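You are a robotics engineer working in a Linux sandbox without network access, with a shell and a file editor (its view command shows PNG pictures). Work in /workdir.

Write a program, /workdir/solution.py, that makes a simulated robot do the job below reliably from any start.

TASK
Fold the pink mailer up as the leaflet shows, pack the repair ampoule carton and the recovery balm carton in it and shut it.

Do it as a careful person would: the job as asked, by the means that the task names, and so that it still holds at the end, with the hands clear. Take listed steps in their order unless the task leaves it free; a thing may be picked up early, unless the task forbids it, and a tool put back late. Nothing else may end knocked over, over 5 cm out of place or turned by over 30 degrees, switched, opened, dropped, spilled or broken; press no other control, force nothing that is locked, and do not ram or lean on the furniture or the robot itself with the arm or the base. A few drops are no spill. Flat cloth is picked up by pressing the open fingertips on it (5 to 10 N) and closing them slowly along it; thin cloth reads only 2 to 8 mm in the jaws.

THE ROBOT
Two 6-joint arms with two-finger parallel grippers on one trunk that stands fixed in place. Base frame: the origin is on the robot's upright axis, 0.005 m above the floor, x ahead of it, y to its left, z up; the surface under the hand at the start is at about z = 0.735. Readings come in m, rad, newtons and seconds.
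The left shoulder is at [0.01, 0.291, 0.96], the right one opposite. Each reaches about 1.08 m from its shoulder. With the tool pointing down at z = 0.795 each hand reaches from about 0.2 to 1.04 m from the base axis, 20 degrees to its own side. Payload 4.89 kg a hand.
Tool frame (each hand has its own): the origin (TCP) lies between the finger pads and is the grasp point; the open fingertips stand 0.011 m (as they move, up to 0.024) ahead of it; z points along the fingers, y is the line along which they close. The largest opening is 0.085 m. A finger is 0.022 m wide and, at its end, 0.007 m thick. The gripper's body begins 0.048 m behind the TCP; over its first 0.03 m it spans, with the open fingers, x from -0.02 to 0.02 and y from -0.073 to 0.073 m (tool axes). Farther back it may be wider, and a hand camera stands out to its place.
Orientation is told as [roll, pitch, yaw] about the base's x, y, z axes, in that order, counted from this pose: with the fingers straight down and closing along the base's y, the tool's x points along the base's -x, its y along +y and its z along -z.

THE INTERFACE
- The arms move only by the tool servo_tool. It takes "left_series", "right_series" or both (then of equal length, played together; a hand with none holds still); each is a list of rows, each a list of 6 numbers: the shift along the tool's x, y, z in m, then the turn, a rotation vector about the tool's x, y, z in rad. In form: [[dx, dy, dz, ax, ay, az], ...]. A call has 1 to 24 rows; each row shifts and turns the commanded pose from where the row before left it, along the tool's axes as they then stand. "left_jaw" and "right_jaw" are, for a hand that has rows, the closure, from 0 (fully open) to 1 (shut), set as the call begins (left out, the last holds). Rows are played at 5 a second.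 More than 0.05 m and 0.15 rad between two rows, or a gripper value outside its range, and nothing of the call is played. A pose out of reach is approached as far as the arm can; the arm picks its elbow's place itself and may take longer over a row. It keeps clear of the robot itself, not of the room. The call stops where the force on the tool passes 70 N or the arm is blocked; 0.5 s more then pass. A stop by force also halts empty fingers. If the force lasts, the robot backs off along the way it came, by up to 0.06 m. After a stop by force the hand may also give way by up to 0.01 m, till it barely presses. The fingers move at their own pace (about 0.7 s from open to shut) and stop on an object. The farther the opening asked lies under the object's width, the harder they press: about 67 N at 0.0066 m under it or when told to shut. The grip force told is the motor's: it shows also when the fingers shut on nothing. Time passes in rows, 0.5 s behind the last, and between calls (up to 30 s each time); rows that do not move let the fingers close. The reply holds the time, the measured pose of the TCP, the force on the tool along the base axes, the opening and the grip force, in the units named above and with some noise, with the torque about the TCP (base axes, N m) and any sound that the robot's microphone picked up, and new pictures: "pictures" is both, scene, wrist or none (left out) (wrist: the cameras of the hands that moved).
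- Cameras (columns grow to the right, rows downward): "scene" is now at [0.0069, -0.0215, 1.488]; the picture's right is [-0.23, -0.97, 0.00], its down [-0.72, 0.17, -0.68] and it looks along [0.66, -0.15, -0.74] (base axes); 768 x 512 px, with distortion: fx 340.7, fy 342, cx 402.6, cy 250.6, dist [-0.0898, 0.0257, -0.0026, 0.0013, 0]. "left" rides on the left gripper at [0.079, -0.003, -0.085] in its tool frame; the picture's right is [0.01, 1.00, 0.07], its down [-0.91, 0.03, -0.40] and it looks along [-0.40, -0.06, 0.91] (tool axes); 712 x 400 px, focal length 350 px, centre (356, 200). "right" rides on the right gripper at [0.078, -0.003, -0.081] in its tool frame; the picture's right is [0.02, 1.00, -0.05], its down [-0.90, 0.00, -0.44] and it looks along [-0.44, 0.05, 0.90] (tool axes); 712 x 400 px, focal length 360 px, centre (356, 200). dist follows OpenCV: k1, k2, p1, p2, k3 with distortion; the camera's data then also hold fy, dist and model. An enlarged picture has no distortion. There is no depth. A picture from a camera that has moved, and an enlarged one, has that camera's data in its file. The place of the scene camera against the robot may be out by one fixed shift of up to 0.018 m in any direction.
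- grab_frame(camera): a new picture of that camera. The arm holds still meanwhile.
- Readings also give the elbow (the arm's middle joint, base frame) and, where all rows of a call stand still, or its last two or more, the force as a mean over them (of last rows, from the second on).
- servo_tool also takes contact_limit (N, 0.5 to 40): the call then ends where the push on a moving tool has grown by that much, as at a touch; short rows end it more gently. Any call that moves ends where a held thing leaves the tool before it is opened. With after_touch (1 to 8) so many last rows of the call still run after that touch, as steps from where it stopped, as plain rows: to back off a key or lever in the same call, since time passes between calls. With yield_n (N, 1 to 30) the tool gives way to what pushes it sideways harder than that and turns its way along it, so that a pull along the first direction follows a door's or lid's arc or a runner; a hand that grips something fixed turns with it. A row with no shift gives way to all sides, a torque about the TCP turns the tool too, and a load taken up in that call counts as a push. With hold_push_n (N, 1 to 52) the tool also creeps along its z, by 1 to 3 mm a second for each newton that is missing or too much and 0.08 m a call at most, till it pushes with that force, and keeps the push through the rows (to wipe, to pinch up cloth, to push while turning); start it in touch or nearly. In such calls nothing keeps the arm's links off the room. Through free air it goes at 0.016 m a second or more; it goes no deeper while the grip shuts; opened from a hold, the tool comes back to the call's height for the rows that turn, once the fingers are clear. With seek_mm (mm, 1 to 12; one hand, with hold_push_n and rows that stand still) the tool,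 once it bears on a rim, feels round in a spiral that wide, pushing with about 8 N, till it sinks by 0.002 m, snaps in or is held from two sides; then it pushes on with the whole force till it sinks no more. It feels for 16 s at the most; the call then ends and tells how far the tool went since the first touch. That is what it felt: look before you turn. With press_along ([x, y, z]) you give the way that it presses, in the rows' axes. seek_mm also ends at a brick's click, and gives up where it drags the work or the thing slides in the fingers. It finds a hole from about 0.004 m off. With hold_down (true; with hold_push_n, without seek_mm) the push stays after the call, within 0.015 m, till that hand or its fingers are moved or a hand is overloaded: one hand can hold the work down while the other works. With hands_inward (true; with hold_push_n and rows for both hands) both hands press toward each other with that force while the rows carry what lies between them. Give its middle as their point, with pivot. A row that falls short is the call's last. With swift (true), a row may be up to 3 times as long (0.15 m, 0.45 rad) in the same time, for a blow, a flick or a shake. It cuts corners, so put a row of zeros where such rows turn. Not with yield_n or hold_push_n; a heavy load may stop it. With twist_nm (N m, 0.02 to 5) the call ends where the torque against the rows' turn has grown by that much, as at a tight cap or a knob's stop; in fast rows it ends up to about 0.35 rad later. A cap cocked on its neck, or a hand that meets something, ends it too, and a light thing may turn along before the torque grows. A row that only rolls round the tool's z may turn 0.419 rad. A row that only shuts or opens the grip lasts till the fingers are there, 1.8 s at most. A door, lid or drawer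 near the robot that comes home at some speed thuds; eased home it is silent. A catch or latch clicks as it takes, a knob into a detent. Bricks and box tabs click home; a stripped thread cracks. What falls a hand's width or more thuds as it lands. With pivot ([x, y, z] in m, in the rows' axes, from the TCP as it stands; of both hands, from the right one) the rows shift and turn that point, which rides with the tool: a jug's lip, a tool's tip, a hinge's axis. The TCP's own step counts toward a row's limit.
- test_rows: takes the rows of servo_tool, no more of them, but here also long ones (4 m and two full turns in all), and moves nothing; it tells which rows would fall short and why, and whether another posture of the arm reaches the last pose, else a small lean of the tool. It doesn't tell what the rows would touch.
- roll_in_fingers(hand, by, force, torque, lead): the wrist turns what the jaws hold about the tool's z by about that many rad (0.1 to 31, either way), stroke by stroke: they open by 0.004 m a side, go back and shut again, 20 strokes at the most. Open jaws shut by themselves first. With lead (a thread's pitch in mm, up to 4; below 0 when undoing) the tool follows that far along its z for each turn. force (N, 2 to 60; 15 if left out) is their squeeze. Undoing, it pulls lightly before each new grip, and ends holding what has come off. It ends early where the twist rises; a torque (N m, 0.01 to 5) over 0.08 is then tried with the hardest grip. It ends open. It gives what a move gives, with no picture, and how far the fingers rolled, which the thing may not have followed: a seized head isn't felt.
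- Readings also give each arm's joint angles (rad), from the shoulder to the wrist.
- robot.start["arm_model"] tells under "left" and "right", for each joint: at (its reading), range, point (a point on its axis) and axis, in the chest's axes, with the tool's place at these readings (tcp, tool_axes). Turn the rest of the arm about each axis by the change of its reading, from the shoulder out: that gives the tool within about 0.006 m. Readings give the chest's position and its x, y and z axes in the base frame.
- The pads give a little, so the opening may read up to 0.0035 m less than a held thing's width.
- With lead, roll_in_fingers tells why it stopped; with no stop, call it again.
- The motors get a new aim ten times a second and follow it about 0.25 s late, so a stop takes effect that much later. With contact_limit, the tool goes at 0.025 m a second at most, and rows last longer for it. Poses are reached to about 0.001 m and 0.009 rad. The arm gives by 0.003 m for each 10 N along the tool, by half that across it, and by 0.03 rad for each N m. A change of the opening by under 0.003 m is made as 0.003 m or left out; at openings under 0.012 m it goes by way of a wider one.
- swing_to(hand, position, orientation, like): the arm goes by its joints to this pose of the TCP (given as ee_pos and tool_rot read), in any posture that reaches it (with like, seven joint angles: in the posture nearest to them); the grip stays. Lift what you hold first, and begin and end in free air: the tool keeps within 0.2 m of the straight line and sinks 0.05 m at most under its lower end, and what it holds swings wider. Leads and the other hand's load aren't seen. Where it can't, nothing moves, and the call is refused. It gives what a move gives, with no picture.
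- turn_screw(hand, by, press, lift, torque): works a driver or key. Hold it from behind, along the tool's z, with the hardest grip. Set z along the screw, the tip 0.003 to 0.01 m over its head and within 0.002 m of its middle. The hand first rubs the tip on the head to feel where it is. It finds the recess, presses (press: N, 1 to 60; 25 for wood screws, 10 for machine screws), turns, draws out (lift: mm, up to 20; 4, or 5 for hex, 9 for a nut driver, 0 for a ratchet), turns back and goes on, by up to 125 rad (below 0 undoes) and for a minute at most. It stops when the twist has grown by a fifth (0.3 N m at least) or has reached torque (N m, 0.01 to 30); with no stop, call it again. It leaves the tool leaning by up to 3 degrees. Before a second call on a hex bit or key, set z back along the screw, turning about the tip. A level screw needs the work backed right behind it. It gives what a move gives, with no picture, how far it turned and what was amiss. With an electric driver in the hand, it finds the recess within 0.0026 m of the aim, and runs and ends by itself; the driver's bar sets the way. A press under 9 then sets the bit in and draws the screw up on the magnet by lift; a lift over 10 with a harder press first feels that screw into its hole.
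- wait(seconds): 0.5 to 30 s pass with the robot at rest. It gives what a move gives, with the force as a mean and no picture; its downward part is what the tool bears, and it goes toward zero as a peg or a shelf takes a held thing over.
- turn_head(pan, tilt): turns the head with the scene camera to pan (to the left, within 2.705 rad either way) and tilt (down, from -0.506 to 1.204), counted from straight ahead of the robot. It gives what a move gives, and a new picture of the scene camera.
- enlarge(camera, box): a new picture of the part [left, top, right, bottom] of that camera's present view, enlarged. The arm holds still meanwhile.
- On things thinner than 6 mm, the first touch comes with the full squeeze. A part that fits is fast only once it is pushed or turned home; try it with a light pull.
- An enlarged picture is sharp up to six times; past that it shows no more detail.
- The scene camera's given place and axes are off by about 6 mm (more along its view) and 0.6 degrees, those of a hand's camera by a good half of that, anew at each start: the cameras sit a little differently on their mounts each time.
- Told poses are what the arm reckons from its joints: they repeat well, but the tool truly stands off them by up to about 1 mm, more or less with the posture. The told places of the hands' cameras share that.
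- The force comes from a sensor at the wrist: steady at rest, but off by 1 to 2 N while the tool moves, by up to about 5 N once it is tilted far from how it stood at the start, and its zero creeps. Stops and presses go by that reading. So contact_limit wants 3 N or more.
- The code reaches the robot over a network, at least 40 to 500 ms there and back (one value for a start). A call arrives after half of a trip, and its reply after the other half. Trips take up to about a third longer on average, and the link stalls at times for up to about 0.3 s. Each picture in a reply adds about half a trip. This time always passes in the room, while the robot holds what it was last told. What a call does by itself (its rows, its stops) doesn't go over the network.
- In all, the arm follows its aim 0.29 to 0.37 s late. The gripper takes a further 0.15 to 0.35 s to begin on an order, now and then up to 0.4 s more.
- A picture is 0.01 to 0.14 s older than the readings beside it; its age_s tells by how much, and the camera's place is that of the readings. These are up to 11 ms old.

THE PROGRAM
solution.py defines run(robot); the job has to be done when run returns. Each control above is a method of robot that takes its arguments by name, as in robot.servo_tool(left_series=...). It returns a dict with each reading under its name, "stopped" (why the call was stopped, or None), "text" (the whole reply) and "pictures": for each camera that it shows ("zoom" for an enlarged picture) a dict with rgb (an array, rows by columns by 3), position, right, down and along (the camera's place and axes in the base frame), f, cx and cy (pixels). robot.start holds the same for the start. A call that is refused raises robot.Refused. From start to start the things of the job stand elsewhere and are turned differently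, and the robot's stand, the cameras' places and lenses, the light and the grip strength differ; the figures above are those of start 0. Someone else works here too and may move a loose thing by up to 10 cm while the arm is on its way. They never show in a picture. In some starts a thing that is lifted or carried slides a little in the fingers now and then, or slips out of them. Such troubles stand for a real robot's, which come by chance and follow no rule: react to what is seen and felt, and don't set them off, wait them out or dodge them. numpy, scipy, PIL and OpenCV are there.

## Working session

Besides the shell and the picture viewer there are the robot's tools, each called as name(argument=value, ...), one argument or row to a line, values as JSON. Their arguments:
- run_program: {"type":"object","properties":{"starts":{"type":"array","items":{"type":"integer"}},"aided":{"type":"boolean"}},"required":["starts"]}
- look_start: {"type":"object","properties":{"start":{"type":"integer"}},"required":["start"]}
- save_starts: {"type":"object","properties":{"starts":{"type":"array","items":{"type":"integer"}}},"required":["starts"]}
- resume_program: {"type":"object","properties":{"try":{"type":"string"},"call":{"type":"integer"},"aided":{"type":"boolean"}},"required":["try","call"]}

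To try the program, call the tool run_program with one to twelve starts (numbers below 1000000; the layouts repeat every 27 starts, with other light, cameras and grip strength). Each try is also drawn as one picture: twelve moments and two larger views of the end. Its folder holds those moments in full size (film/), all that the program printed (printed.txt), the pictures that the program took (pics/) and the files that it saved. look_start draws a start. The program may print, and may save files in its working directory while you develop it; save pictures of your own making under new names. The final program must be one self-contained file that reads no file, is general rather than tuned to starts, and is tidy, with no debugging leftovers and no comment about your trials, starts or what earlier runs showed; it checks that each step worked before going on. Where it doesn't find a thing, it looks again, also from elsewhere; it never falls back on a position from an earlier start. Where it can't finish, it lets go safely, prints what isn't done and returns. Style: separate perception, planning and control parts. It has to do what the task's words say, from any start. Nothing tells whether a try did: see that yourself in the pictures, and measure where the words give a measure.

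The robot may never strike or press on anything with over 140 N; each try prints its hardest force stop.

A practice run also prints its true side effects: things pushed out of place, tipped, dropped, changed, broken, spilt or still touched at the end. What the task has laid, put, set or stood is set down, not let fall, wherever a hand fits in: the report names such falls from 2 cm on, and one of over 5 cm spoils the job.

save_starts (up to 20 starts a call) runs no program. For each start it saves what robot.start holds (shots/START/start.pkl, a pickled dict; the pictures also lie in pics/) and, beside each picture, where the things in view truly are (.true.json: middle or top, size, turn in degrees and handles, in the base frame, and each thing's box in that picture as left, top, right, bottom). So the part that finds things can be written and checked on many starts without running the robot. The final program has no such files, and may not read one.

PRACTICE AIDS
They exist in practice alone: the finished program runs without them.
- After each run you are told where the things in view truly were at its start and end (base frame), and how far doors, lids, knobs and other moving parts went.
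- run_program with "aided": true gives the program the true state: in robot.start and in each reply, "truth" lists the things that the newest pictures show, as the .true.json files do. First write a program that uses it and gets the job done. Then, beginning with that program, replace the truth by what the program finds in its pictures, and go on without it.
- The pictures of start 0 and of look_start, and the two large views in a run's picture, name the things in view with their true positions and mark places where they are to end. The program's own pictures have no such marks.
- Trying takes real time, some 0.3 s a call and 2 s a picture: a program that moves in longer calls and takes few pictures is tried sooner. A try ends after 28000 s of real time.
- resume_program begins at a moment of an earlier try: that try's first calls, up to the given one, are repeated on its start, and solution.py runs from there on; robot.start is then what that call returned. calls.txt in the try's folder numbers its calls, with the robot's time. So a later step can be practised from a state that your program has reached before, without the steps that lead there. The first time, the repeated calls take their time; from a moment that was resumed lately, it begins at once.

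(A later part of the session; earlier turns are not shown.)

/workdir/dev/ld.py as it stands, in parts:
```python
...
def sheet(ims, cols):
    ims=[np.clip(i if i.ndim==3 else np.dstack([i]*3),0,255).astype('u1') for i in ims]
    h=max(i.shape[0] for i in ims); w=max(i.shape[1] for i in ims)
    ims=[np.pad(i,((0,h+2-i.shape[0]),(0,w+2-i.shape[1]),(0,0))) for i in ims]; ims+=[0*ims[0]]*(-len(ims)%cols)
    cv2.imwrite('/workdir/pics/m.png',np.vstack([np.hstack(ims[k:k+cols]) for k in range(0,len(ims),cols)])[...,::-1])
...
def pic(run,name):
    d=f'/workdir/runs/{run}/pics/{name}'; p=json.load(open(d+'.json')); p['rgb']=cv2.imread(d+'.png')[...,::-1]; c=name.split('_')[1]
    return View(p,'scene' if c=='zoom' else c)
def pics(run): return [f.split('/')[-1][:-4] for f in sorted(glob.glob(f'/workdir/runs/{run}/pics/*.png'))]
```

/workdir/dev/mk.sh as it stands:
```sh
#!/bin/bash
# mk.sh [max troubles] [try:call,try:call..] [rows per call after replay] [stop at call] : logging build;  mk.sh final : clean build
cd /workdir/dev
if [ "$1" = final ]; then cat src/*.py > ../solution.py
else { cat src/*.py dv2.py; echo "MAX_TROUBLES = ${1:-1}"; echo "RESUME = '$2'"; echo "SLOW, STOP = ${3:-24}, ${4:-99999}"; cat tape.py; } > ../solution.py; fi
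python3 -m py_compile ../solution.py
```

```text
truly, parts that move: pink mailer right front ear turns from 90 (shut) to 0 (open) degrees: -0 at the start, -0 to 140.2 on the way, 89.5 at the end; pink mailer right inner wall turns from 90 (shut) to 0 (open) degrees: 0 at the start, 0 to 107.9 on the way, 85.6 at the end; pink mailer right wall top turns from 90 (shut) to 0 (open) degrees: 0 at the start, 0 to 99.5 on the way, 93.8 at the end; pink mailer right outer wall turns from 90 (shut) to 0 (open) degrees: -0 at the start, -0 to 92.9 on the way, 89.6 at the end; pink mailer front wall turns from 90 (shut) to 0 (open) degrees: 0 at the start, -3.2 to 90.2 on the way, 89.3 at the end; pink mailer right back ear turns from 90 (shut) to 0 (open) degrees: 0 at the start, 0 to 139.7 on the way, 89.5 at the end; pink mailer left front ear turns from 90 (shut) to 0 (open) degrees: -0 at the start, -0 to 144.6 on the way, 89.5 at the end; pink mailer left outer wall turns from 90 (shut) to 0 (open) degrees: -0 at the start, -0 to 92.7 on the way, 89.6 at the end
The mailer is folded, packed and shut.

start 52: the program ran to its end; ended at 714 s after 310 calls; force stops 0; side effects: none; picture: runs/085_start52/film.png
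truly, at the start (base frame, m): pink mailer middle [0.671, -0.233, 0.734], turned -129.0 degrees; repair ampoule carton middle [0.782, 0.079, 0.742], turned -95.0 degrees; pink mailer inside top [0.674, -0.235, 0.736], turned -129.0 degrees; recovery balm carton middle [0.637, -0.527, 0.743], turned -95.0 degrees; pink mailer left front ear middle [0.676, -0.093, 0.734], turned to -0.0 degrees (shut 90.0, open 0.0); pink mailer left inner wall middle [0.792, -0.084, 0.734], turned to 0.0 degrees (shut 90.0, open 0.0); pink mailer left wall top middle [0.77, -0.11, 0.734], turned to 0.0 degrees (shut 90.0, open 0.0); pink mailer left outer wall middle [0.748, -0.137, 0.734], turned to -0.0 degrees (shut 90.0, open 0.0); pink mailer front wall middle [0.605, -0.179, 0.734], turned to 0.0 degrees (shut 90.0, open 0.0); pink mailer right inner wall middle [0.551, -0.382, 0.734], turned to 0.0 degrees (shut 90.0, open 0.0); pink mailer right wall top middle [0.573, -0.355, 0.734], turned to 0.0 degrees (shut 90.0, open 0.0); pink mailer left back ear middle [0.807, -0.199, 0.734], turned to 0.0 degrees (shut 90.0, open 0.0); blue plug middle [0.711, -0.73, 0.74], turned 75.0 degrees; pink mailer right back ear middle [0.667, -0.372, 0.734], turned to 0.0 degrees (shut 90.0, open 0.0); yellow plug middle [0.739, -0.72, 0.74], turned 76.0 degrees; blue plug middle [0.705, -0.755, 0.74], turned 73.0 degrees
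truly, at the end (base frame, m): pink mailer middle [0.631, -0.181, 0.734], turned -90.0 degrees; repair ampoule carton middle [0.661, -0.17, 0.745], turned 180.0 degrees; pink mailer inside top [0.635, -0.181, 0.736], turned -90.0 degrees; recovery balm carton middle [0.617, -0.187, 0.746], turned 0.0 degrees; pink mailer left wall top middle [0.632, -0.093, 0.797], turned to 92.8 degrees (shut 90.0, open 0.0); pink mailer right wall top middle [0.631, -0.269, 0.797], turned to 92.4 degrees (shut 90.0, open 0.0); pink mailer left front ear middle [0.602, -0.093, 0.765], turned to 89.5 degrees (shut 90.0, open 0.0); pink mailer left outer wall middle [0.632, -0.09, 0.766], turned to 89.6 degrees (shut 90.0, open 0.0); pink mailer right outer wall middle [0.631, -0.272, 0.766], turned to 89.6 degrees (shut 90.0, open 0.0); pink mailer left inner wall middle [0.632, -0.097, 0.766], turned to 86.5 degrees (shut 90.0, open 0.0); pink mailer right inner wall middle [0.631, -0.265, 0.766], turned to 87.0 degrees (shut 90.0, open 0.0); pink mailer left lid wing middle [0.633, -0.104, 0.772], turned to 96.3 degrees (shut 90.0, open 0.0); pink mailer right lid wing middle [0.632, -0.258, 0.772], turned to 97.4 degrees (shut 90.0, open 0.0); pink mailer right back ear middle [0.66, -0.269, 0.764], turned to 89.5 degrees (shut 90.0, open 0.0); pink mailer lid middle [0.632, -0.181, 0.795], turned to 91.4 degrees (shut 90.0, open 0.0); blue plug middle [0.711, -0.73, 0.74], turned 75.0 degrees
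truly, parts that move: pink mailer left front ear turns from 90 (shut) to 0 (open) degrees: -0 at the start, -0 to 140.4 on the way, 89.5 at the end; pink mailer left inner wall turns from 90 (shut) to 0 (open) degrees: 0 at the start, 0 to 106.9 on the way, 86.5 at the end; pink mailer left wall top turns from 90 (shut) to 0 (open) degrees: 0 at the start, 0 to 99.5 on the way, 92.8 at the end; pink mailer left outer wall turns from 90 (shut) to 0 (open) degrees: -0 at the start, -0 to 93 on the way, 89.6 at the end; pink mailer front wall turns from 90 (shut) to 0 (open) degrees: 0 at the start, -3.2 to 90.4 on the way, 89.3 at the end; pink mailer right inner wall turns from 90 (shut) to 0 (open) degrees: 0 at the start, 0 to 108.6 on the way, 87 at the end; pink mailer right wall top turns from 90 (shut) to 0 (open) degrees: 0 at the start, 0 to 99.5 on the way, 92.4 at the end; pink mailer left back ear turns from 90 (shut) to 0 (open) degrees: 0 at the start, 0 to 145 on the way, 89.5 at the end
The mailer is folded, packed and shut.

start 81: the program ran to its end; ended at 652 s after 312 calls; force stops 0; side effects: none; picture: runs/085_start81/film.png
truly, at the start (base frame, m): pink mailer middle [0.665, -0.172, 0.736], turned -99.0 degrees; repair ampoule carton middle [0.768, 0.091, 0.744], turned -83.0 degrees; pink mailer inside top [0.669, -0.173, 0.738], turned -99.0 degrees; recovery balm carton middle [0.621, -0.568, 0.744], turned -71.0 degrees; pink mailer left inner wall middle [0.697, 0.017, 0.736], turned to 0.0 degrees (shut 90.0, open 0.0); pink mailer left wall top middle [0.691, -0.017, 0.736], turned to 0.0 degrees (shut 90.0, open 0.0); pink mailer left front ear middle [0.601, -0.049, 0.736], turned to -0.0 degrees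 (shut 90.0, open 0.0); pink mailer left outer wall middle [0.685, -0.051, 0.736], turned to -0.0 degrees (shut 90.0, open 0.0); pink mailer left back ear middle [0.767, -0.076, 0.736], turned to 0.0 degrees (shut 90.0, open 0.0); pink mailer front wall middle [0.581, -0.158, 0.736], turned to 0.0 degrees (shut 90.0, open 0.0); pink mailer right inner wall middle [0.634, -0.361, 0.736], turned to 0.0 degrees (shut 90.0, open 0.0); pink mailer right wall top middle [0.639, -0.328, 0.736], turned to 0.0 degrees (shut 90.0, open 0.0); pink mailer right front ear middle [0.564, -0.268, 0.736], turned to -0.0 degrees (shut 90.0, open 0.0); pink mailer back wall middle [0.75, -0.186, 0.736], turned to -0.0 degrees (shut 90.0, open 0.0); pink mailer left lid wing middle [0.849, -0.099, 0.736], turned to 0.0 degrees (shut 90.0, open 0.0); pink mailer right outer wall middle [0.645, -0.293, 0.736], turned to -0.0 degrees (shut 90.0, open 0.0)
truly, at the end (base frame, m): pink mailer middle [0.652, -0.177, 0.736], turned -95.0 degrees; repair ampoule carton middle [0.66, -0.143, 0.747], turned -95.0 degrees; pink mailer inside top [0.656, -0.177, 0.738], turned -95.0 degrees; pink mailer left wall top middle [0.66, -0.09, 0.799], turned to 92.2 degrees (shut 90.0, open 0.0); pink mailer right wall top middle [0.643, -0.264, 0.799], turned to 92.0 degrees (shut 90.0, open 0.0); pink mailer left front ear middle [0.63, -0.087, 0.767], turned to 89.5 degrees (shut 90.0, open 0.0); pink mailer left outer wall middle [0.66, -0.086, 0.768], turned to 89.6 degrees (shut 90.0, open 0.0); pink mailer right outer wall middle [0.643, -0.267, 0.768], turned to 89.6 degrees (shut 90.0, open 0.0); pink mailer left inner wall middle [0.66, -0.093, 0.768], turned to 87.1 degrees (shut 90.0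, open 0.0); pink mailer right inner wall middle [0.644, -0.26, 0.768], turned to 87.4 degrees (shut 90.0, open 0.0); pink mailer left lid wing middle [0.66, -0.1, 0.774], turned to 95.9 degrees (shut 90.0, open 0.0); pink mailer right lid wing middle [0.645, -0.253, 0.774], turned to 97.9 degrees (shut 90.0, open 0.0); pink mailer right back ear middle [0.673, -0.267, 0.766], turned to 89.5 degrees (shut 90.0, open 0.0); pink mailer lid middle [0.652, -0.177, 0.797], turned to 91.4 degrees (shut 90.0, open 0.0); pink mailer front wall middle [0.597, -0.172, 0.767], turned to 89.3 degrees (shut 90.0, open 0.0); pink mailer tuck flap middle [0.6, -0.172, 0.767], turned to 88.2 degrees (shut 90.0, open 0.0)
truly, parts that move: pink mailer left inner wall turns from 90 (shut) to 0 (open) degrees: 0 at the start, 0 to 109.7 on the way, 87.1 at the end; pink mailer left wall top turns from 90 (shut) to 0 (open) degrees: 0 at the start, 0 to 99.5 on the way, 92.2 at the end; pink mailer left front ear turns from 90 (shut) to 0 (open) degrees: -0 at the start, -0 to 141.4 on the way, 89.5 at the end; pink mailer left outer wall turns from 90 (shut) to 0 (open) degrees: -0 at the start, -0 to 92.3 on the way, 89.6 at the end; pink mailer left back ear turns from 90 (shut) to 0 (open) degrees: 0 at the start, 0 to 139.1 on the way, 89.5 at the end; pink mailer front wall turns from 90 (shut) to 0 (open) degrees: 0 at the start, -3.2 to 91.2 on the way, 89.3 at the end; pink mailer right inner wall turns from 90 (shut) to 0 (open) degrees: 0 at the start, -0.1 to 110.2 on the way, 87.4 at the end; pink mailer right wall top turns from 90 (shut) to 0 (open) degrees: 0 at the start, -0.1 to 99.6 on the way, 92 at the end
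Trouble trying to raise the right outer wall: the right outer crease stands at 1 degrees
The mailer is folded, packed and shut.

start 84: the program ran to its end; ended at 647 s after 307 calls; force stops 0; side effects: none; picture: runs/085_start84/film.png
truly, at the start (base frame, m): pink mailer middle [0.779, 0.139, 0.746], turned -48.0 degrees; repair ampoule carton middle [0.829, 0.451, 0.754], turned -64.0 degrees; pink mailer inside top [0.782, 0.141, 0.747], turned -48.0 degrees; recovery balm carton middle [0.928, -0.174, 0.754], turned -89.0 degrees; pink mailer left inner wall middle [0.651, 0.28, 0.746], turned to 0.0 degrees (shut 90.0, open 0.0); pink mailer left wall top middle [0.674, 0.255, 0.746], turned to 0.0 degrees (shut 90.0, open 0.0); pink mailer left back ear middle [0.767, 0.278, 0.746], turned to 0.0 degrees (shut 90.0, open 0.0); pink mailer left lid wing middle [0.836, 0.329, 0.746], turned to 0.0 degrees (shut 90.0, open 0.0); pink mailer left outer wall middle [0.697, 0.229, 0.746], turned to -0.0 degrees (shut 90.0, open 0.0); pink mailer left front ear middle [0.642, 0.164, 0.746], turned to -0.0 degrees (shut 90.0, open 0.0); pink mailer back wall middle [0.843, 0.196, 0.746], turned to -0.0 degrees (shut 90.0, open 0.0); pink mailer lid middle [0.905, 0.253, 0.746], turned to -0.0 degrees (shut 90.0, open 0.0); pink mailer tuck flap middle [0.964, 0.307, 0.746], turned to -0.0 degrees (shut 90.0, open 0.0)
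truly, at the end (base frame, m): pink mailer middle [0.748, 0.062, 0.746], turned -81.0 degrees; pink mailer left wall top middle [0.734, 0.149, 0.808], turned to 93.1 degrees (shut 90.0, open 0.0); pink mailer right wall top middle [0.762, -0.024, 0.808], turned to 92.9 degrees (shut 90.0, open 0.0); pink mailer left front ear middle [0.704, 0.144, 0.776], turned to 89.5 degrees (shut 90.0, open 0.0); pink mailer right outer wall middle [0.763, -0.028, 0.777], turned to 89.6 degrees (shut 90.0, open 0.0); pink mailer left outer wall middle [0.734, 0.152, 0.777], turned to 89.6 degrees (shut 90.0, open 0.0); pink mailer right inner wall middle [0.761, -0.021, 0.777], turned to 86.4 degrees (shut 90.0, open 0.0); pink mailer left inner wall middle [0.735, 0.145, 0.777], turned to 86.3 degrees (shut 90.0, open 0.0); pink mailer right lid wing middle [0.762, -0.014, 0.783], turned to 94.4 degrees (shut 90.0, open 0.0); pink mailer left lid wing middle [0.737, 0.139, 0.783], turned to 95.2 degrees (shut 90.0, open 0.0); blue plug middle [0.997, -0.364, 0.751], turned 94.0 degrees; pink mailer lid middle [0.749, 0.062, 0.806], turned to 91.5 degrees (shut 90.0, open 0.0); pink mailer front wall middle [0.694, 0.054, 0.777], turned to 89.3 degrees (shut 90.0, open 0.0); pink mailer tuck flap middle [0.697, 0.054, 0.776], turned to 88.1 degrees (shut 90.0, open 0.0); blue plug middle [1.0, -0.39, 0.751], turned 92.0 degrees; yellow plug middle [1.02, -0.345, 0.751], turned 95.0 degrees
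truly, parts that move: pink mailer left inner wall turns from 90 (shut) to 0 (open) degrees: 0 at the start, 0 to 103.9 on the way, 86.3 at the end; pink mailer left wall top turns from 90 (shut) to 0 (open) degrees: 0 at the start, 0 to 99.2 on the way, 93.1 at the end; pink mailer left back ear turns from 90 (shut) to 0 (open) degrees: 0 at the start, 0 to 141 on the way, 89.5 at the end; pink mailer left lid wing turns from 90 (shut) to 0 (open) degrees: 0 at the start, -0.1 to 169 on the way, 95.2 at the end; pink mailer left outer wall turns from 90 (shut) to 0 (open) degrees: -0 at the start, -0 to 93.2 on the way, 89.6 at the end; pink mailer left front ear turns from 90 (shut) to 0 (open) degrees: -0 at the start, -0 to 144.5 on the way, 89.5 at the end; pink mailer back wall turns from 90 (shut) to 0 (open) degrees: -0 at the start, -0.3 to 103.1 on the way, 91.1 at the end; pink mailer lid turns from 90 (shut) to 0 (open) degrees: -0 at the start, -2.6 to 91.5 on the way, 91.5 at the end
The mailer is folded, packed and shut.

start 90: the program ran to its end; ended at 583 s after 237 calls; force stops 2, the hardest at 78 N; side effects: none; picture: runs/085_start90/film.png
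truly, at the start (base frame, m): pink mailer middle [0.78, -0.109, 0.746], turned -114.0 degrees; repair ampoule carton middle [0.922, 0.192, 0.755], turned -93.0 degrees; pink mailer inside top [0.784, -0.111, 0.748], turned -114.0 degrees; recovery balm carton middle [0.737, -0.469, 0.755], turned -89.0 degrees; pink mailer right inner wall middle [0.703, -0.285, 0.746], turned to 0.0 degrees (shut 90.0, open 0.0); pink mailer right wall top middle [0.717, -0.253, 0.746], turned to 0.0 degrees (shut 90.0, open 0.0); pink mailer right outer wall middle [0.731, -0.221, 0.746], turned to -0.0 degrees (shut 90.0, open 0.0); pink mailer right front ear middle [0.658, -0.177, 0.746], turned to -0.0 degrees (shut 90.0, open 0.0); pink mailer right back ear middle [0.812, -0.245, 0.746], turned to 0.0 degrees (shut 90.0, open 0.0); pink mailer right lid wing middle [0.894, -0.272, 0.746], turned to 0.0 degrees (shut 90.0, open 0.0); pink mailer front wall middle [0.702, -0.075, 0.746], turned to 0.0 degrees (shut 90.0, open 0.0); pink mailer back wall middle [0.858, -0.144, 0.746], turned to -0.0 degrees (shut 90.0, open 0.0); blue plug middle [0.831, -0.626, 0.751], turned 78.0 degrees; yellow plug middle [0.858, -0.614, 0.751], turned 78.0 degrees; red plug middle [0.885, -0.603, 0.751], turned -90.0 degrees; pink mailer lid middle [0.935, -0.178, 0.746], turned to -0.0 degrees (shut 90.0, open 0.0)
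truly, at the end (base frame, m): pink mailer middle [0.796, -0.073, 0.796], turned -95.0 degrees; repair ampoule carton middle [0.922, 0.192, 0.755], turned -93.0 degrees; pink mailer inside top [0.799, -0.073, 0.793], turned -95.0 degrees; recovery balm carton middle [0.737, -0.469, 0.755], turned -89.0 degrees; pink mailer right inner wall middle [0.828, -0.255, 0.815], turned to 0.4 degrees (shut 90.0, open 0.0); pink mailer left front ear middle [0.82, 0.018, 0.858], turned to 79.1 degrees (shut 90.0, open 0.0); pink mailer right wall top middle [0.814, -0.224, 0.808], turned to 0.2 degrees (shut 90.0, open 0.0); pink mailer left outer wall middle [0.828, 0.035, 0.806], turned to 51.8 degrees (shut 90.0, open 0.0); pink mailer left wall top middle [0.856, 0.055, 0.816], turned to 3.4 degrees (shut 90.0, open 0.0); pink mailer right front ear middle [0.805, -0.166, 0.858], turned to 78.0 degrees (shut 90.0, open 0.0); pink mailer right outer wall middle [0.801, -0.192, 0.802], turned to 29.2 degrees (shut 90.0, open 0.0); pink mailer left inner wall middle [0.878, 0.035, 0.826], turned to 74.6 degrees (shut 90.0, open 0.0); orange plug middle [0.94, -0.578, 0.751], turned 79.0 degrees; green plug middle [0.912, -0.591, 0.751], turned -94.0 degrees; red plug middle [0.885, -0.603, 0.751], turned -90.0 degrees; pink mailer front wall middle [0.794, -0.073, 0.872], turned to 56.7 degrees (shut 90.0, open 0.0)
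truly, parts that move: pink mailer right inner wall turns from 90 (shut) to 0 (open) degrees: 0 at the start, 0 to 7.1 on the way, 0.4 at the end; pink mailer right wall top turns from 90 (shut) to 0 (open) degrees: 0 at the start, 0 to 8.1 on the way, 0.2 at the end; pink mailer right outer wall turns from 90 (shut) to 0 (open) degrees: -0 at the start, -0 to 90.3 on the way, 29.2 at the end; pink mailer right front ear turns from 90 (shut) to 0 (open) degrees: -0 at the start, -0 to 139.3 on the way, 78 at the end; pink mailer right back ear turns from 90 (shut) to 0 (open) degrees: 0 at the start, 0 to 139.9 on the way, 78.4 at the end; pink mailer right lid wing turns from 90 (shut) to 0 (open) degrees: 0 at the start, -5.7 to 0 on the way, -1.3 at the end; pink mailer front wall turns from 90 (shut) to 0 (open) degrees: 0 at the start, -3.5 to 89.6 on the way, 56.7 at the end; pink mailer back wall turns from 90 (shut) to 0 (open) degrees: -0 at the start, -0.6 to 103.4 on the way, 67.7 at the end
Trouble trying to lock the left inner wall: a move stopped in row 3 (left hand): the force on the tool passed its limit at 78 N (the readings are from after the stop); the commanded pose is now the measured one
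Trouble trying to lock the left inner wall: the front wall does not come upright
Trouble trying to lock the left inner wall: a move stopped in row 4 (left hand): the force on the tool passed its limit at 74 N (the readings are from after the stop); the commanded pose is now the measured one
Trouble trying to lock the left inner wall: the front wall does not come upright
Trouble trying to lock the left inner wall: the fingers missed the front wall
Not done: lock the left inner wall; lock the right inner wall; size up the cartons; pack the repair ampoule carton; pack the recovery balm carton; fold the tuck flap; fold the lid's left wing; fold the lid's right wing; shut the lid

start 68: the program ran to its end; ended at 655 s after 299 calls; force stops 0; side effects: none; picture: runs/085_start68/film.png
truly, at the start (base frame, m): pink mailer middle [0.804, -0.32, 0.732], turned -86.0 degrees; repair ampoule carton middle [0.906, 0.046, 0.74], turned -111.0 degrees; pink mailer inside top [0.808, -0.32, 0.733], turned -86.0 degrees; recovery balm carton middle [0.77, -0.61, 0.74], turned -77.0 degrees; pink mailer right front ear middle [0.729, -0.437, 0.732], turned to -0.0 degrees (shut 90.0, open 0.0); pink mailer left inner wall middle [0.79, -0.129, 0.732], turned to 0.0 degrees (shut 90.0, open 0.0); pink mailer right inner wall middle [0.818, -0.511, 0.732], turned to 0.0 degrees (shut 90.0, open 0.0); pink mailer right wall top middle [0.816, -0.477, 0.732], turned to 0.0 degrees (shut 90.0, open 0.0); pink mailer front wall middle [0.719, -0.326, 0.732], turned to 0.0 degrees (shut 90.0, open 0.0); pink mailer left wall top middle [0.792, -0.163, 0.732], turned to 0.0 degrees (shut 90.0, open 0.0); pink mailer left front ear middle [0.712, -0.215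, 0.732], turned to -0.0 degrees (shut 90.0, open 0.0); pink mailer right outer wall middle [0.813, -0.442, 0.732], turned to -0.0 degrees (shut 90.0, open 0.0); pink mailer left outer wall middle [0.795, -0.198, 0.732], turned to -0.0 degrees (shut 90.0, open 0.0); blue plug middle [0.805, -0.788, 0.736], turned 70.0 degrees
truly, at the end (base frame, m): pink mailer middle [0.755, -0.214, 0.732], turned -96.0 degrees; repair ampoule carton middle [0.765, -0.18, 0.743], turned -96.0 degrees; pink mailer inside top [0.759, -0.214, 0.733], turned -96.0 degrees; recovery balm carton middle [0.756, -0.247, 0.743], turned -98.0 degrees; pink mailer left wall top middle [0.764, -0.126, 0.795], turned to 90.0 degrees (shut 90.0, open 0.0); pink mailer right wall top middle [0.746, -0.301, 0.795], turned to 91.4 degrees (shut 90.0, open 0.0); pink mailer left outer wall middle [0.765, -0.123, 0.763], turned to 89.6 degrees (shut 90.0, open 0.0); pink mailer left front ear middle [0.734, -0.123, 0.762], turned to 89.5 degrees (shut 90.0, open 0.0); pink mailer right front ear middle [0.715, -0.298, 0.762], turned to 89.5 degrees (shut 90.0, open 0.0); pink mailer right outer wall middle [0.745, -0.304, 0.763], turned to 89.6 degrees (shut 90.0, open 0.0); pink mailer left inner wall middle [0.764, -0.13, 0.764], turned to 89.3 degrees (shut 90.0, open 0.0); pink mailer left lid wing middle [0.764, -0.137, 0.77], turned to 95.0 degrees (shut 90.0, open 0.0); pink mailer right inner wall middle [0.746, -0.297, 0.763], turned to 87.9 degrees (shut 90.0, open 0.0); pink mailer right lid wing middle [0.747, -0.291, 0.77], turned to 95.3 degrees (shut 90.0, open 0.0); pink mailer right back ear middle [0.775, -0.304, 0.761], turned to 89.5 degrees (shut 90.0, open 0.0); pink mailer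 lid middle [0.755, -0.214, 0.793], turned to 90.2 degrees (shut 90.0, open 0.0)
truly, parts that move: pink mailer right front ear turns from 90 (shut) to 0 (open) degrees: -0 at the start, -0 to 139.8 on the way, 89.5 at the end; pink mailer left inner wall turns from 90 (shut) to 0 (open) degrees: 0 at the start, 0 to 107.6 on the way, 89.3 at the end; pink mailer right inner wall turns from 90 (shut) to 0 (open) degrees: 0 at the start, 0 to 108.2 on the way, 87.9 at the end; pink mailer right wall top turns from 90 (shut) to 0 (open) degrees: 0 at the start, 0 to 99.5 on the way, 91.4 at the end; pink mailer front wall turns from 90 (shut) to 0 (open) degrees: 0 at the start, -3.2 to 90.6 on the way, 89.3 at the end; pink mailer left wall top turns from 90 (shut) to 0 (open) degrees: 0 at the start, 0 to 99.5 on the way, 90 at the end; pink mailer left front ear turns from 90 (shut) to 0 (open) degrees: -0 at the start, -0 to 145 on the way, 89.5 at the end; pink mailer right outer wall turns from 90 (shut) to 0 (open) degrees: -0 at the start, -0 to 92.8 on the way, 89.6 at the end
The mailer is folded, packed and shut.

start 46: the program ran to its end; ended at 734 s after 316 calls; force stops 0; side effects: none; picture: runs/085_start46/film.png
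truly, at the start (base frame, m): pink mailer middle [0.748, 0.046, 0.739], turned -42.0 degrees; repair ampoule carton middle [0.769, 0.46, 0.747], turned -52.0 degrees; pink mailer inside top [0.751, 0.049, 0.741], turned -42.0 degrees; recovery balm carton middle [0.886, -0.187, 0.747], turned -68.0 degrees; pink mailer left inner wall middle [0.606, 0.175, 0.739], turned to 0.0 degrees (shut 90.0, open 0.0); pink mailer left wall top middle [0.632, 0.152, 0.739], turned to 0.0 degrees (shut 90.0, open 0.0); pink mailer left outer wall middle [0.658, 0.128, 0.739], turned to -0.0 degrees (shut 90.0, open 0.0); pink mailer left back ear middle [0.722, 0.183, 0.739], turned to 0.0 degrees (shut 90.0, open 0.0); pink mailer left lid wing middle [0.786, 0.241, 0.739], turned to 0.0 degrees (shut 90.0, open 0.0); pink mailer left front ear middle [0.609, 0.058, 0.739], turned to -0.0 degrees (shut 90.0, open 0.0)
truly, at the end (base frame, m): pink mailer middle [0.708, 0.059, 0.739], turned -81.0 degrees; pink mailer right wall top middle [0.722, -0.027, 0.802], turned to 92.9 degrees (shut 90.0, open 0.0); pink mailer left wall top middle [0.695, 0.146, 0.802], turned to 93.4 degrees (shut 90.0, open 0.0); pink mailer left front ear middle [0.665, 0.141, 0.77], turned to 89.5 degrees (shut 90.0, open 0.0); pink mailer right front ear middle [0.692, -0.032, 0.77], turned to 89.5 degrees (shut 90.0, open 0.0); pink mailer right outer wall middle [0.723, -0.031, 0.771], turned to 89.6 degrees (shut 90.0, open 0.0); pink mailer left outer wall middle [0.694, 0.149, 0.771], turned to 89.6 degrees (shut 90.0, open 0.0); pink mailer right inner wall middle [0.722, -0.024, 0.771], turned to 86.4 degrees (shut 90.0, open 0.0); pink mailer left inner wall middle [0.695, 0.142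, 0.771], turned to 85.9 degrees (shut 90.0, open 0.0); pink mailer right lid wing middle [0.722, -0.017, 0.777], turned to 95.2 degrees (shut 90.0, open 0.0); pink mailer left lid wing middle [0.697, 0.136, 0.777], turned to 95.8 degrees (shut 90.0, open 0.0); pink mailer lid middle [0.709, 0.059, 0.8], turned to 91.3 degrees (shut 90.0, open 0.0); pink mailer front wall middle [0.655, 0.051, 0.77], turned to 89.2 degrees (shut 90.0, open 0.0); pink mailer tuck flap middle [0.658, 0.051, 0.77], turned to 88.3 degrees (shut 90.0, open 0.0); blue plug middle [0.992, -0.342, 0.744], turned 99.0 degrees; pink mailer back wall middle [0.761, 0.068, 0.771], turned to 91.2 degrees (shut 90.0, open 0.0)
truly, parts that move: pink mailer left inner wall turns from 90 (shut) to 0 (open) degrees: 0 at the start, 0 to 109.5 on the way, 85.9 at the end; pink mailer left wall top turns from 90 (shut) to 0 (open) degrees: 0 at the start, 0 to 98.3 on the way, 93.4 at the end; pink mailer left outer wall turns from 90 (shut) to 0 (open) degrees: -0 at the start, -0 to 94 on the way, 89.6 at the end; pink mailer left back ear turns from 90 (shut) to 0 (open) degrees: 0 at the start, 0 to 141.5 on the way, 89.5 at the end; pink mailer left lid wing turns from 90 (shut) to 0 (open) degrees: 0 at the start, 0 to 169.4 on the way, 95.8 at the end; pink mailer left front ear turns from 90 (shut) to 0 (open) degrees: -0 at the start, -0 to 144.6 on the way, 89.5 at the end; pink mailer right front ear turns from 90 (shut) to 0 (open) degrees: -0 at the start, -0 to 143 on the way, 89.5 at the end; pink mailer front wall turns from 90 (shut) to 0 (open) degrees: 0 at the start, -3.3 to 90.4 on the way, 89.2 at the end
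The mailer is folded, packed and shut.

start 92: the program ran to its end; ended at 673 s after 351 calls; force stops 0; side effects: none; picture: runs/085_start92/film.png
truly, at the start (base frame, m): pink mailer middle [0.668, 0.162, 0.75], turned -51.0 degrees; repair ampoule carton middle [0.653, 0.434, 0.758], turned -43.0 degrees; pink mailer inside top [0.671, 0.165, 0.752], turned -51.0 degrees; recovery balm carton middle [0.777, -0.161, 0.758], turned -92.0 degrees; pink mailer left inner wall middle [0.547, 0.311, 0.75], turned to 0.0 degrees (shut 90.0, open 0.0); pink mailer left wall top middle [0.568, 0.284, 0.75], turned to 0.0 degrees (shut 90.0, open 0.0); pink mailer right front ear middle [0.673, 0.023, 0.75], turned to -0.0 degrees (shut 90.0, open 0.0); pink mailer left outer wall middle [0.59, 0.257, 0.75], turned to -0.0 degrees (shut 90.0, open 0.0); pink mailer left back ear middle [0.663, 0.302, 0.75], turned to 0.0 degrees (shut 90.0, open 0.0); pink mailer front wall middle [0.601, 0.109, 0.75], turned to 0.0 degrees (shut 90.0, open 0.0); pink mailer left lid wing middle [0.734, 0.349, 0.75], turned to 0.0 degrees (shut 90.0, open 0.0); pink mailer left front ear middle [0.532, 0.196, 0.75], turned to -0.0 degrees (shut 90.0, open 0.0); pink mailer right outer wall middle [0.745, 0.067, 0.75], turned to -0.0 degrees (shut 90.0, open 0.0); pink mailer right wall top middle [0.767, 0.04, 0.75], turned to 0.0 degrees (shut 90.0, open 0.0); pink mailer right inner wall middle [0.788, 0.014, 0.75], turned to 0.0 degrees (shut 90.0, open 0.0); pink mailer back wall middle [0.734, 0.216, 0.75], turned to -0.0 degrees (shut 90.0, open 0.0)
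truly, at the end (base frame, m): pink mailer middle [0.651, 0.102, 0.75], turned -88.0 degrees; pink mailer left wall top middle [0.649, 0.189, 0.813], turned to 93.7 degrees (shut 90.0, open 0.0); pink mailer right wall top middle [0.654, 0.014, 0.813], turned to 90.4 degrees (shut 90.0, open 0.0); pink mailer right front ear middle [0.623, 0.013, 0.781], turned to 89.5 degrees (shut 90.0, open 0.0); pink mailer left outer wall middle [0.649, 0.193, 0.782], turned to 89.6 degrees (shut 90.0, open 0.0); pink mailer right outer wall middle [0.654, 0.011, 0.782], turned to 89.6 degrees (shut 90.0, open 0.0); pink mailer left inner wall middle [0.649, 0.186, 0.782], turned to 85.6 degrees (shut 90.0, open 0.0); pink mailer right inner wall middle [0.654, 0.018, 0.782], turned to 88.9 degrees (shut 90.0, open 0.0); pink mailer left lid wing middle [0.651, 0.179, 0.788], turned to 94.9 degrees (shut 90.0, open 0.0); pink mailer right lid wing middle [0.655, 0.024, 0.788], turned to 95.1 degrees (shut 90.0, open 0.0); pink mailer lid middle [0.652, 0.102, 0.811], turned to 91.4 degrees (shut 90.0, open 0.0); pink mailer front wall middle [0.597, 0.1, 0.781], turned to 89.3 degrees (shut 90.0, open 0.0); pink mailer tuck flap middle [0.6, 0.1, 0.781], turned to 88.2 degrees (shut 90.0, open 0.0); pink mailer back wall middle [0.705, 0.103, 0.782], turned to 91.1 degrees (shut 90.0, open 0.0); blue plug middle [0.944, -0.335, 0.755], turned 97.0 degrees; yellow plug middle [0.965, -0.314, 0.755], turned 99.0 degrees
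truly, parts that move: pink mailer left inner wall turns from 90 (shut) to 0 (open) degrees: 0 at the start, -0.1 to 100.8 on the way, 85.6 at the end; pink mailer left wall top turns from 90 (shut) to 0 (open) degrees: 0 at the start, -0.1 to 99.3 on the way, 93.7 at the end; pink mailer right front ear turns from 90 (shut) to 0 (open) degrees: -0 at the start, -0 to 143.1 on the way, 89.5 at the end; pink mailer left outer wall turns from 90 (shut) to 0 (open) degrees: -0 at the start, -0 to 93.1 on the way, 89.6 at the end; pink mailer left back ear turns from 90 (shut) to 0 (open) degrees: 0 at the start, 0 to 140.1 on the way, 89.5 at the end; pink mailer front wall turns from 90 (shut) to 0 (open) degrees: 0 at the start, -3.2 to 90.2 on the way, 89.3 at the end; pink mailer left lid wing turns from 90 (shut) to 0 (open) degrees: 0 at the start, 0 to 169.2 on the way, 94.9 at the end; pink mailer left front ear turns from 90 (shut) to 0 (open) degrees: -0 at the start, -0 to 143.9 on the way, 89.5 at the end
Trouble trying to size up the cartons: the recovery balm carton is not to be seen where it was
Trouble trying to pack the recovery balm carton: the recovery balm carton is not to be seen where it was
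Trouble trying to pack the recovery balm carton: the recovery balm carton is not to be seen where it was
The mailer is folded, packed and shut.
```

```bash
cd /workdir/dev; ls ../runs/085_start90/pics | grep png | tr '\n' ' '; grep -n enlarge ../runs/085_start90/calls.txt | cut -d: -f2 | tr '\n' ';'; ls ../runs/085_start90/film; cat > v82.py <<'E'
from ld import *
N=[n for n in pics('085_start90') if 'zoom' in n][6:]
print(N)
sheet([cv2.resize(pic('085_start90',n).rgb,(570,380)) for n in N[:9]],3)
E
python3 v82.py
```

```text
000_left.png 000_right.png 000_scene.png 001_scene.png 009_left.png 010_right.png 012_left.png 013_right.png 016_zoom.png 017_left.png 018_right.png 030_zoom.png 054_zoom.png 072_zoom.png 081_zoom.png 094_zoom.png 114_zoom.png 125_zoom.png 142_zoom.png 212_zoom.png 220_zoom.png 268_zoom.png 276_zoom.png 13 21.1 s enlarge;24 42.3 s enlarge;41 88.2 s enlarge;54 119.6 s enlarge;61 135.9 s enlarge;71 174.0 s enlarge;87 227.2 s enlarge;96 245.9 s enlarge;111 281.3 s enlarge;174 426.4 s enlarge;181 444.0 s enlarge;225 551.4 s enlarge;232 568.8 s enlarge;00_0s.png
01_21s.png
02_46s.png
03_80s.png
04_105s.png
05_135s.png
06_178s.png
07_233s.png
08_291s.png
09_385s.png
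10_482s.png
11_583s.png
['114_zoom', '125_zoom', '142_zoom', '212_zoom', '220_zoom', '268_zoom', '276_zoom']
```

View /workdir/pics/m.png

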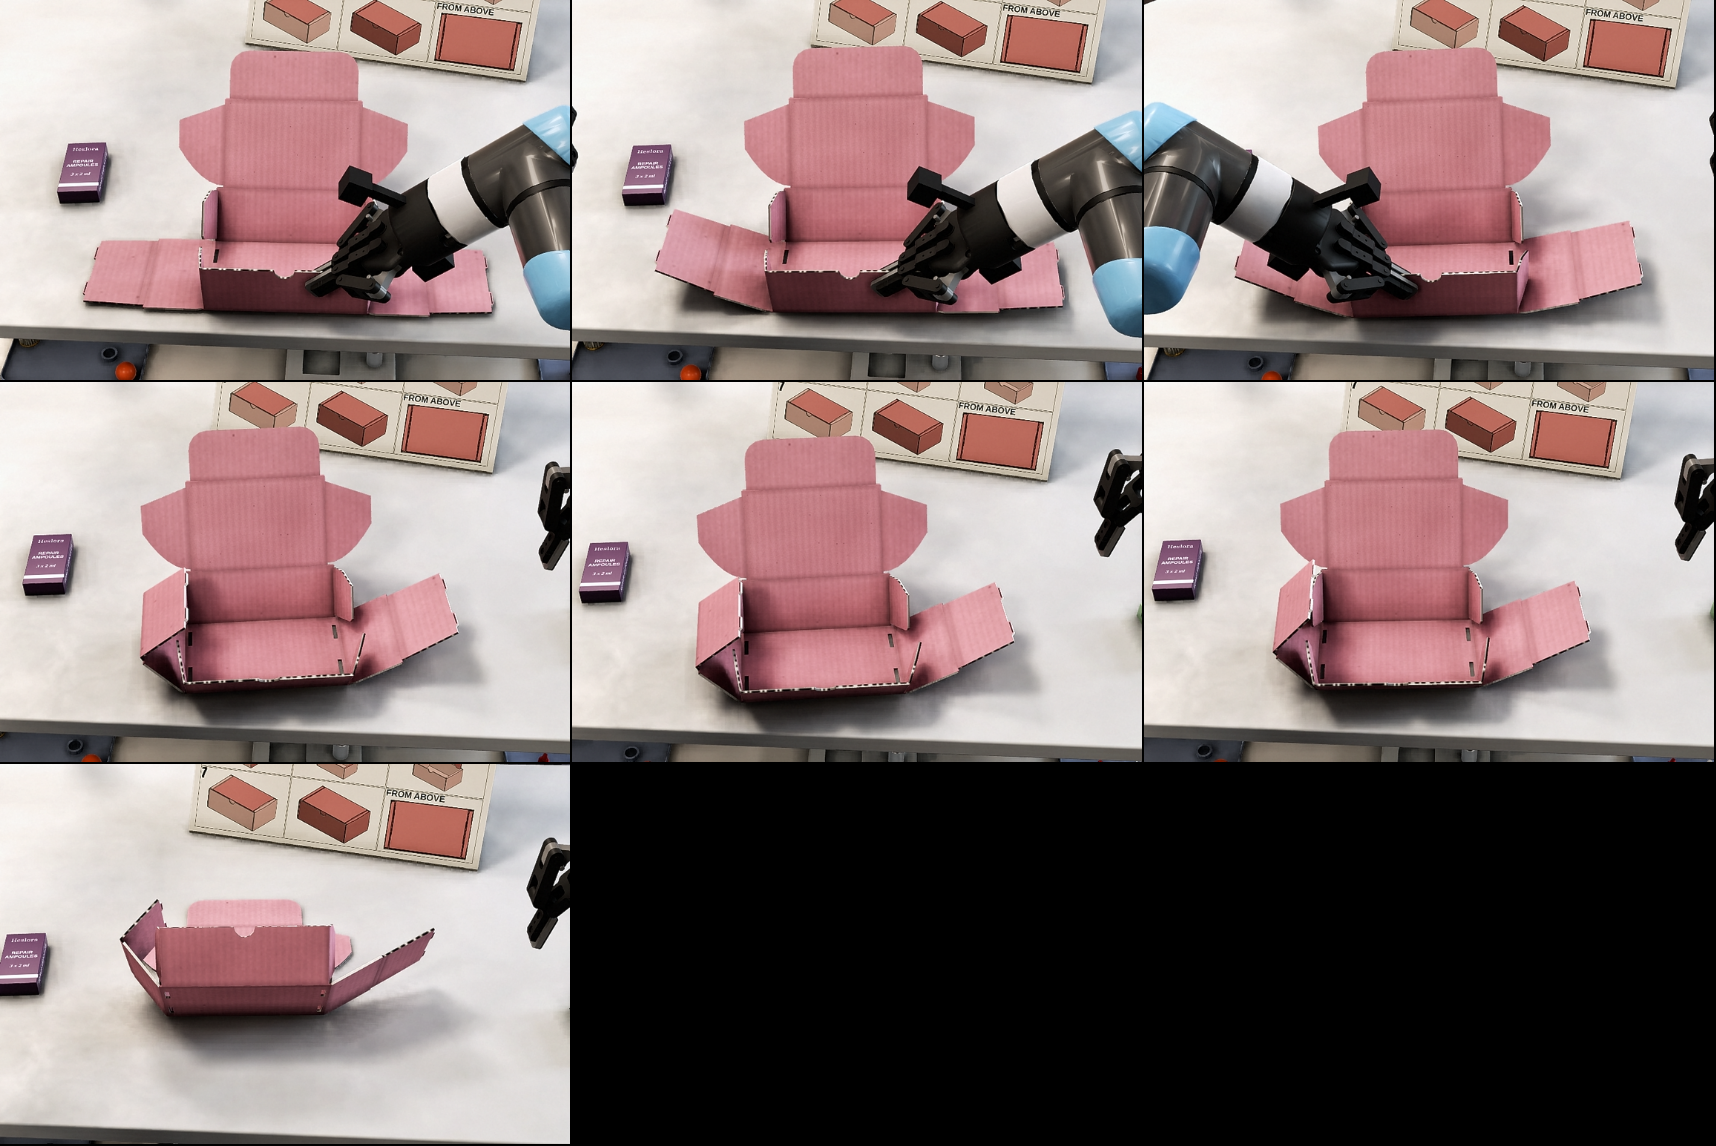

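```bash
cd /workdir/dev; ./mk.sh 0 "" 24 180
```

```text
(no output)
```

run_program(
  starts=[90,81],
  aided=true,
)

```text
start 90: the program ran to its end; ended at 422 s after 180 calls; force stops 0; side effects: none; picture: runs/086_start90/film.png
truly, at the start (base frame, m): pink mailer middle [0.78, -0.109, 0.746], turned -114.0 degrees; repair ampoule carton middle [0.922, 0.192, 0.755], turned -93.0 degrees; pink mailer inside top [0.784, -0.111, 0.748], turned -114.0 degrees; recovery balm carton middle [0.737, -0.469, 0.755], turned -89.0 degrees; pink mailer right inner wall middle [0.703, -0.285, 0.746], turned to 0.0 degrees (shut 90.0, open 0.0); pink mailer right wall top middle [0.717, -0.253, 0.746], turned to 0.0 degrees (shut 90.0, open 0.0); pink mailer right outer wall middle [0.731, -0.221, 0.746], turned to -0.0 degrees (shut 90.0, open 0.0); pink mailer right front ear middle [0.658, -0.177, 0.746], turned to -0.0 degrees (shut 90.0, open 0.0); pink mailer right back ear middle [0.812, -0.245, 0.746], turned to 0.0 degrees (shut 90.0, open 0.0); pink mailer right lid wing middle [0.894, -0.272, 0.746], turned to 0.0 degrees (shut 90.0, open 0.0); pink mailer front wall middle [0.702, -0.075, 0.746], turned to 0.0 degrees (shut 90.0, open 0.0); pink mailer back wall middle [0.858, -0.144, 0.746], turned to -0.0 degrees (shut 90.0, open 0.0); blue plug middle [0.831, -0.626, 0.751], turned 78.0 degrees; yellow plug middle [0.858, -0.614, 0.751], turned 78.0 degrees; red plug middle [0.885, -0.603, 0.751], turned -90.0 degrees; pink mailer lid middle [0.935, -0.178, 0.746], turned to -0.0 degrees (shut 90.0, open 0.0)
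truly, at the end (base frame, m): pink mailer middle [0.725, -0.051, 0.746], turned -97.0 degrees; repair ampoule carton middle [0.922, 0.192, 0.755], turned -93.0 degrees; pink mailer inside top [0.729, -0.051, 0.748], turned -97.0 degrees; recovery balm carton middle [0.737, -0.469, 0.755], turned -89.0 degrees; pink mailer left lid wing middle [0.794, 0.045, 0.862], turned to 0.0 degrees (shut 90.0, open 0.0); pink mailer right lid wing middle [0.771, -0.159, 0.862], turned to -1.4 degrees (shut 90.0, open 0.0); pink mailer left wall top middle [0.735, 0.036, 0.809], turned to 93.0 degrees (shut 90.0, open 0.0); pink mailer right wall top middle [0.715, -0.138, 0.809], turned to 87.6 degrees (shut 90.0, open 0.0); pink mailer left outer wall middle [0.736, 0.04, 0.778], turned to 89.6 degrees (shut 90.0, open 0.0); pink mailer right outer wall middle [0.715, -0.141, 0.778], turned to 89.6 degrees (shut 90.0, open 0.0); pink mailer right inner wall middle [0.716, -0.135, 0.778], turned to 92.5 degrees (shut 90.0, open 0.0); pink mailer left inner wall middle [0.735, 0.032, 0.778], turned to 86.3 degrees (shut 90.0, open 0.0); pink mailer right back ear middle [0.746, -0.141, 0.777], turned to 89.5 degrees (shut 90.0, open 0.0); pink mailer left back ear middle [0.766, 0.033, 0.777], turned to 89.5 degrees (shut 90.0, open 0.0); pink mailer tuck flap middle [0.784, -0.058, 0.942], turned to 1.3 degrees (shut 90.0, open 0.0); pink mailer lid middle [0.782, -0.057, 0.862], turned to -1.2 degrees (shut 90.0, open 0.0)
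truly, parts that move: pink mailer right inner wall turns from 90 (shut) to 0 (open) degrees: 0 at the start, 0 to 108.4 on the way, 92.5 at the end; pink mailer right wall top turns from 90 (shut) to 0 (open) degrees: 0 at the start, 0 to 99.5 on the way, 87.6 at the end; pink mailer right outer wall turns from 90 (shut) to 0 (open) degrees: -0 at the start, -0 to 91.8 on the way, 89.6 at the end; pink mailer right front ear turns from 90 (shut) to 0 (open) degrees: -0 at the start, -0 to 139.6 on the way, 89.5 at the end; pink mailer right back ear turns from 90 (shut) to 0 (open) degrees: 0 at the start, 0 to 140.7 on the way, 89.5 at the end; pink mailer right lid wing turns from 90 (shut) to 0 (open) degrees: 0 at the start, -2.2 to 0 on the way, -1.4 at the end; pink mailer front wall turns from 90 (shut) to 0 (open) degrees: 0 at the start, -3.3 to 90 on the way, 90 at the end; pink mailer back wall turns from 90 (shut) to 0 (open) degrees: -0 at the start, -0.5 to 103.5 on the way, 89 at the end

start 81: the program ran to its end; ended at 398 s after 180 calls; force stops 0; side effects: none; picture: runs/086_start81/film.png
truly, at the start (base frame, m): pink mailer middle [0.665, -0.172, 0.736], turned -99.0 degrees; repair ampoule carton middle [0.768, 0.091, 0.744], turned -83.0 degrees; pink mailer inside top [0.669, -0.173, 0.738], turned -99.0 degrees; recovery balm carton middle [0.621, -0.568, 0.744], turned -71.0 degrees; pink mailer left inner wall middle [0.697, 0.017, 0.736], turned to 0.0 degrees (shut 90.0, open 0.0); pink mailer left wall top middle [0.691, -0.017, 0.736], turned to 0.0 degrees (shut 90.0, open 0.0); pink mailer left front ear middle [0.601, -0.049, 0.736], turned to -0.0 degrees (shut 90.0, open 0.0); pink mailer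 left outer wall middle [0.685, -0.051, 0.736], turned to -0.0 degrees (shut 90.0, open 0.0); pink mailer left back ear middle [0.767, -0.076, 0.736], turned to 0.0 degrees (shut 90.0, open 0.0); pink mailer front wall middle [0.581, -0.158, 0.736], turned to 0.0 degrees (shut 90.0, open 0.0); pink mailer right inner wall middle [0.634, -0.361, 0.736], turned to 0.0 degrees (shut 90.0, open 0.0); pink mailer right wall top middle [0.639, -0.328, 0.736], turned to 0.0 degrees (shut 90.0, open 0.0); pink mailer right front ear middle [0.564, -0.268, 0.736], turned to -0.0 degrees (shut 90.0, open 0.0); pink mailer back wall middle [0.75, -0.186, 0.736], turned to -0.0 degrees (shut 90.0, open 0.0); pink mailer left lid wing middle [0.849, -0.099, 0.736], turned to 0.0 degrees (shut 90.0, open 0.0); pink mailer right outer wall middle [0.645, -0.293, 0.736], turned to -0.0 degrees (shut 90.0, open 0.0)
truly, at the end (base frame, m): pink mailer middle [0.619, -0.176, 0.736], turned -96.0 degrees; repair ampoule carton middle [0.768, 0.091, 0.744], turned -83.0 degrees; pink mailer inside top [0.623, -0.176, 0.738], turned -96.0 degrees; recovery balm carton middle [0.621, -0.568, 0.744], turned -71.0 degrees; pink mailer right lid wing middle [0.665, -0.284, 0.852], turned to -1.5 degrees (shut 90.0, open 0.0); pink mailer left lid wing middle [0.685, -0.079, 0.852], turned to 0.0 degrees (shut 90.0, open 0.0); pink mailer right wall top middle [0.61, -0.263, 0.799], turned to 91.9 degrees (shut 90.0, open 0.0); pink mailer left wall top middle [0.628, -0.089, 0.799], turned to 91.5 degrees (shut 90.0, open 0.0); pink mailer left front ear middle [0.597, -0.086, 0.766], turned to 89.5 degrees (shut 90.0, open 0.0); pink mailer right outer wall middle [0.609, -0.266, 0.768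], turned to 89.6 degrees (shut 90.0, open 0.0); pink mailer left outer wall middle [0.628, -0.085, 0.768], turned to 89.6 degrees (shut 90.0, open 0.0); pink mailer right inner wall middle [0.61, -0.259, 0.768], turned to 87.4 degrees (shut 90.0, open 0.0); pink mailer left inner wall middle [0.627, -0.092, 0.768], turned to 87.8 degrees (shut 90.0, open 0.0); pink mailer right back ear middle [0.64, -0.266, 0.767], turned to 89.5 degrees (shut 90.0, open 0.0); pink mailer left back ear middle [0.658, -0.092, 0.767], turned to 89.5 degrees (shut 90.0, open 0.0); pink mailer tuck flap middle [0.677, -0.182, 0.932], turned to 1.2 degrees (shut 90.0, open 0.0)
truly, parts that move: pink mailer left inner wall turns from 90 (shut) to 0 (open) degrees: 0 at the start, 0 to 109.7 on the way, 87.8 at the end; pink mailer left wall top turns from 90 (shut) to 0 (open) degrees: 0 at the start, 0 to 99.4 on the way, 91.5 at the end; pink mailer left front ear turns from 90 (shut) to 0 (open) degrees: -0 at the start, -0 to 141.1 on the way, 89.5 at the end; pink mailer left outer wall turns from 90 (shut) to 0 (open) degrees: -0 at the start, -0 to 92.6 on the way, 89.6 at the end; pink mailer left back ear turns from 90 (shut) to 0 (open) degrees: 0 at the start, 0 to 142.5 on the way, 89.5 at the end; pink mailer front wall turns from 90 (shut) to 0 (open) degrees: 0 at the start, -3.3 to 90.5 on the way, 89.8 at the end; pink mailer right inner wall turns from 90 (shut) to 0 (open) degrees: 0 at the start, 0 to 110.2 on the way, 87.4 at the end; pink mailer right wall top turns from 90 (shut) to 0 (open) degrees: 0 at the start, 0 to 99.5 on the way, 91.9 at the end
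```

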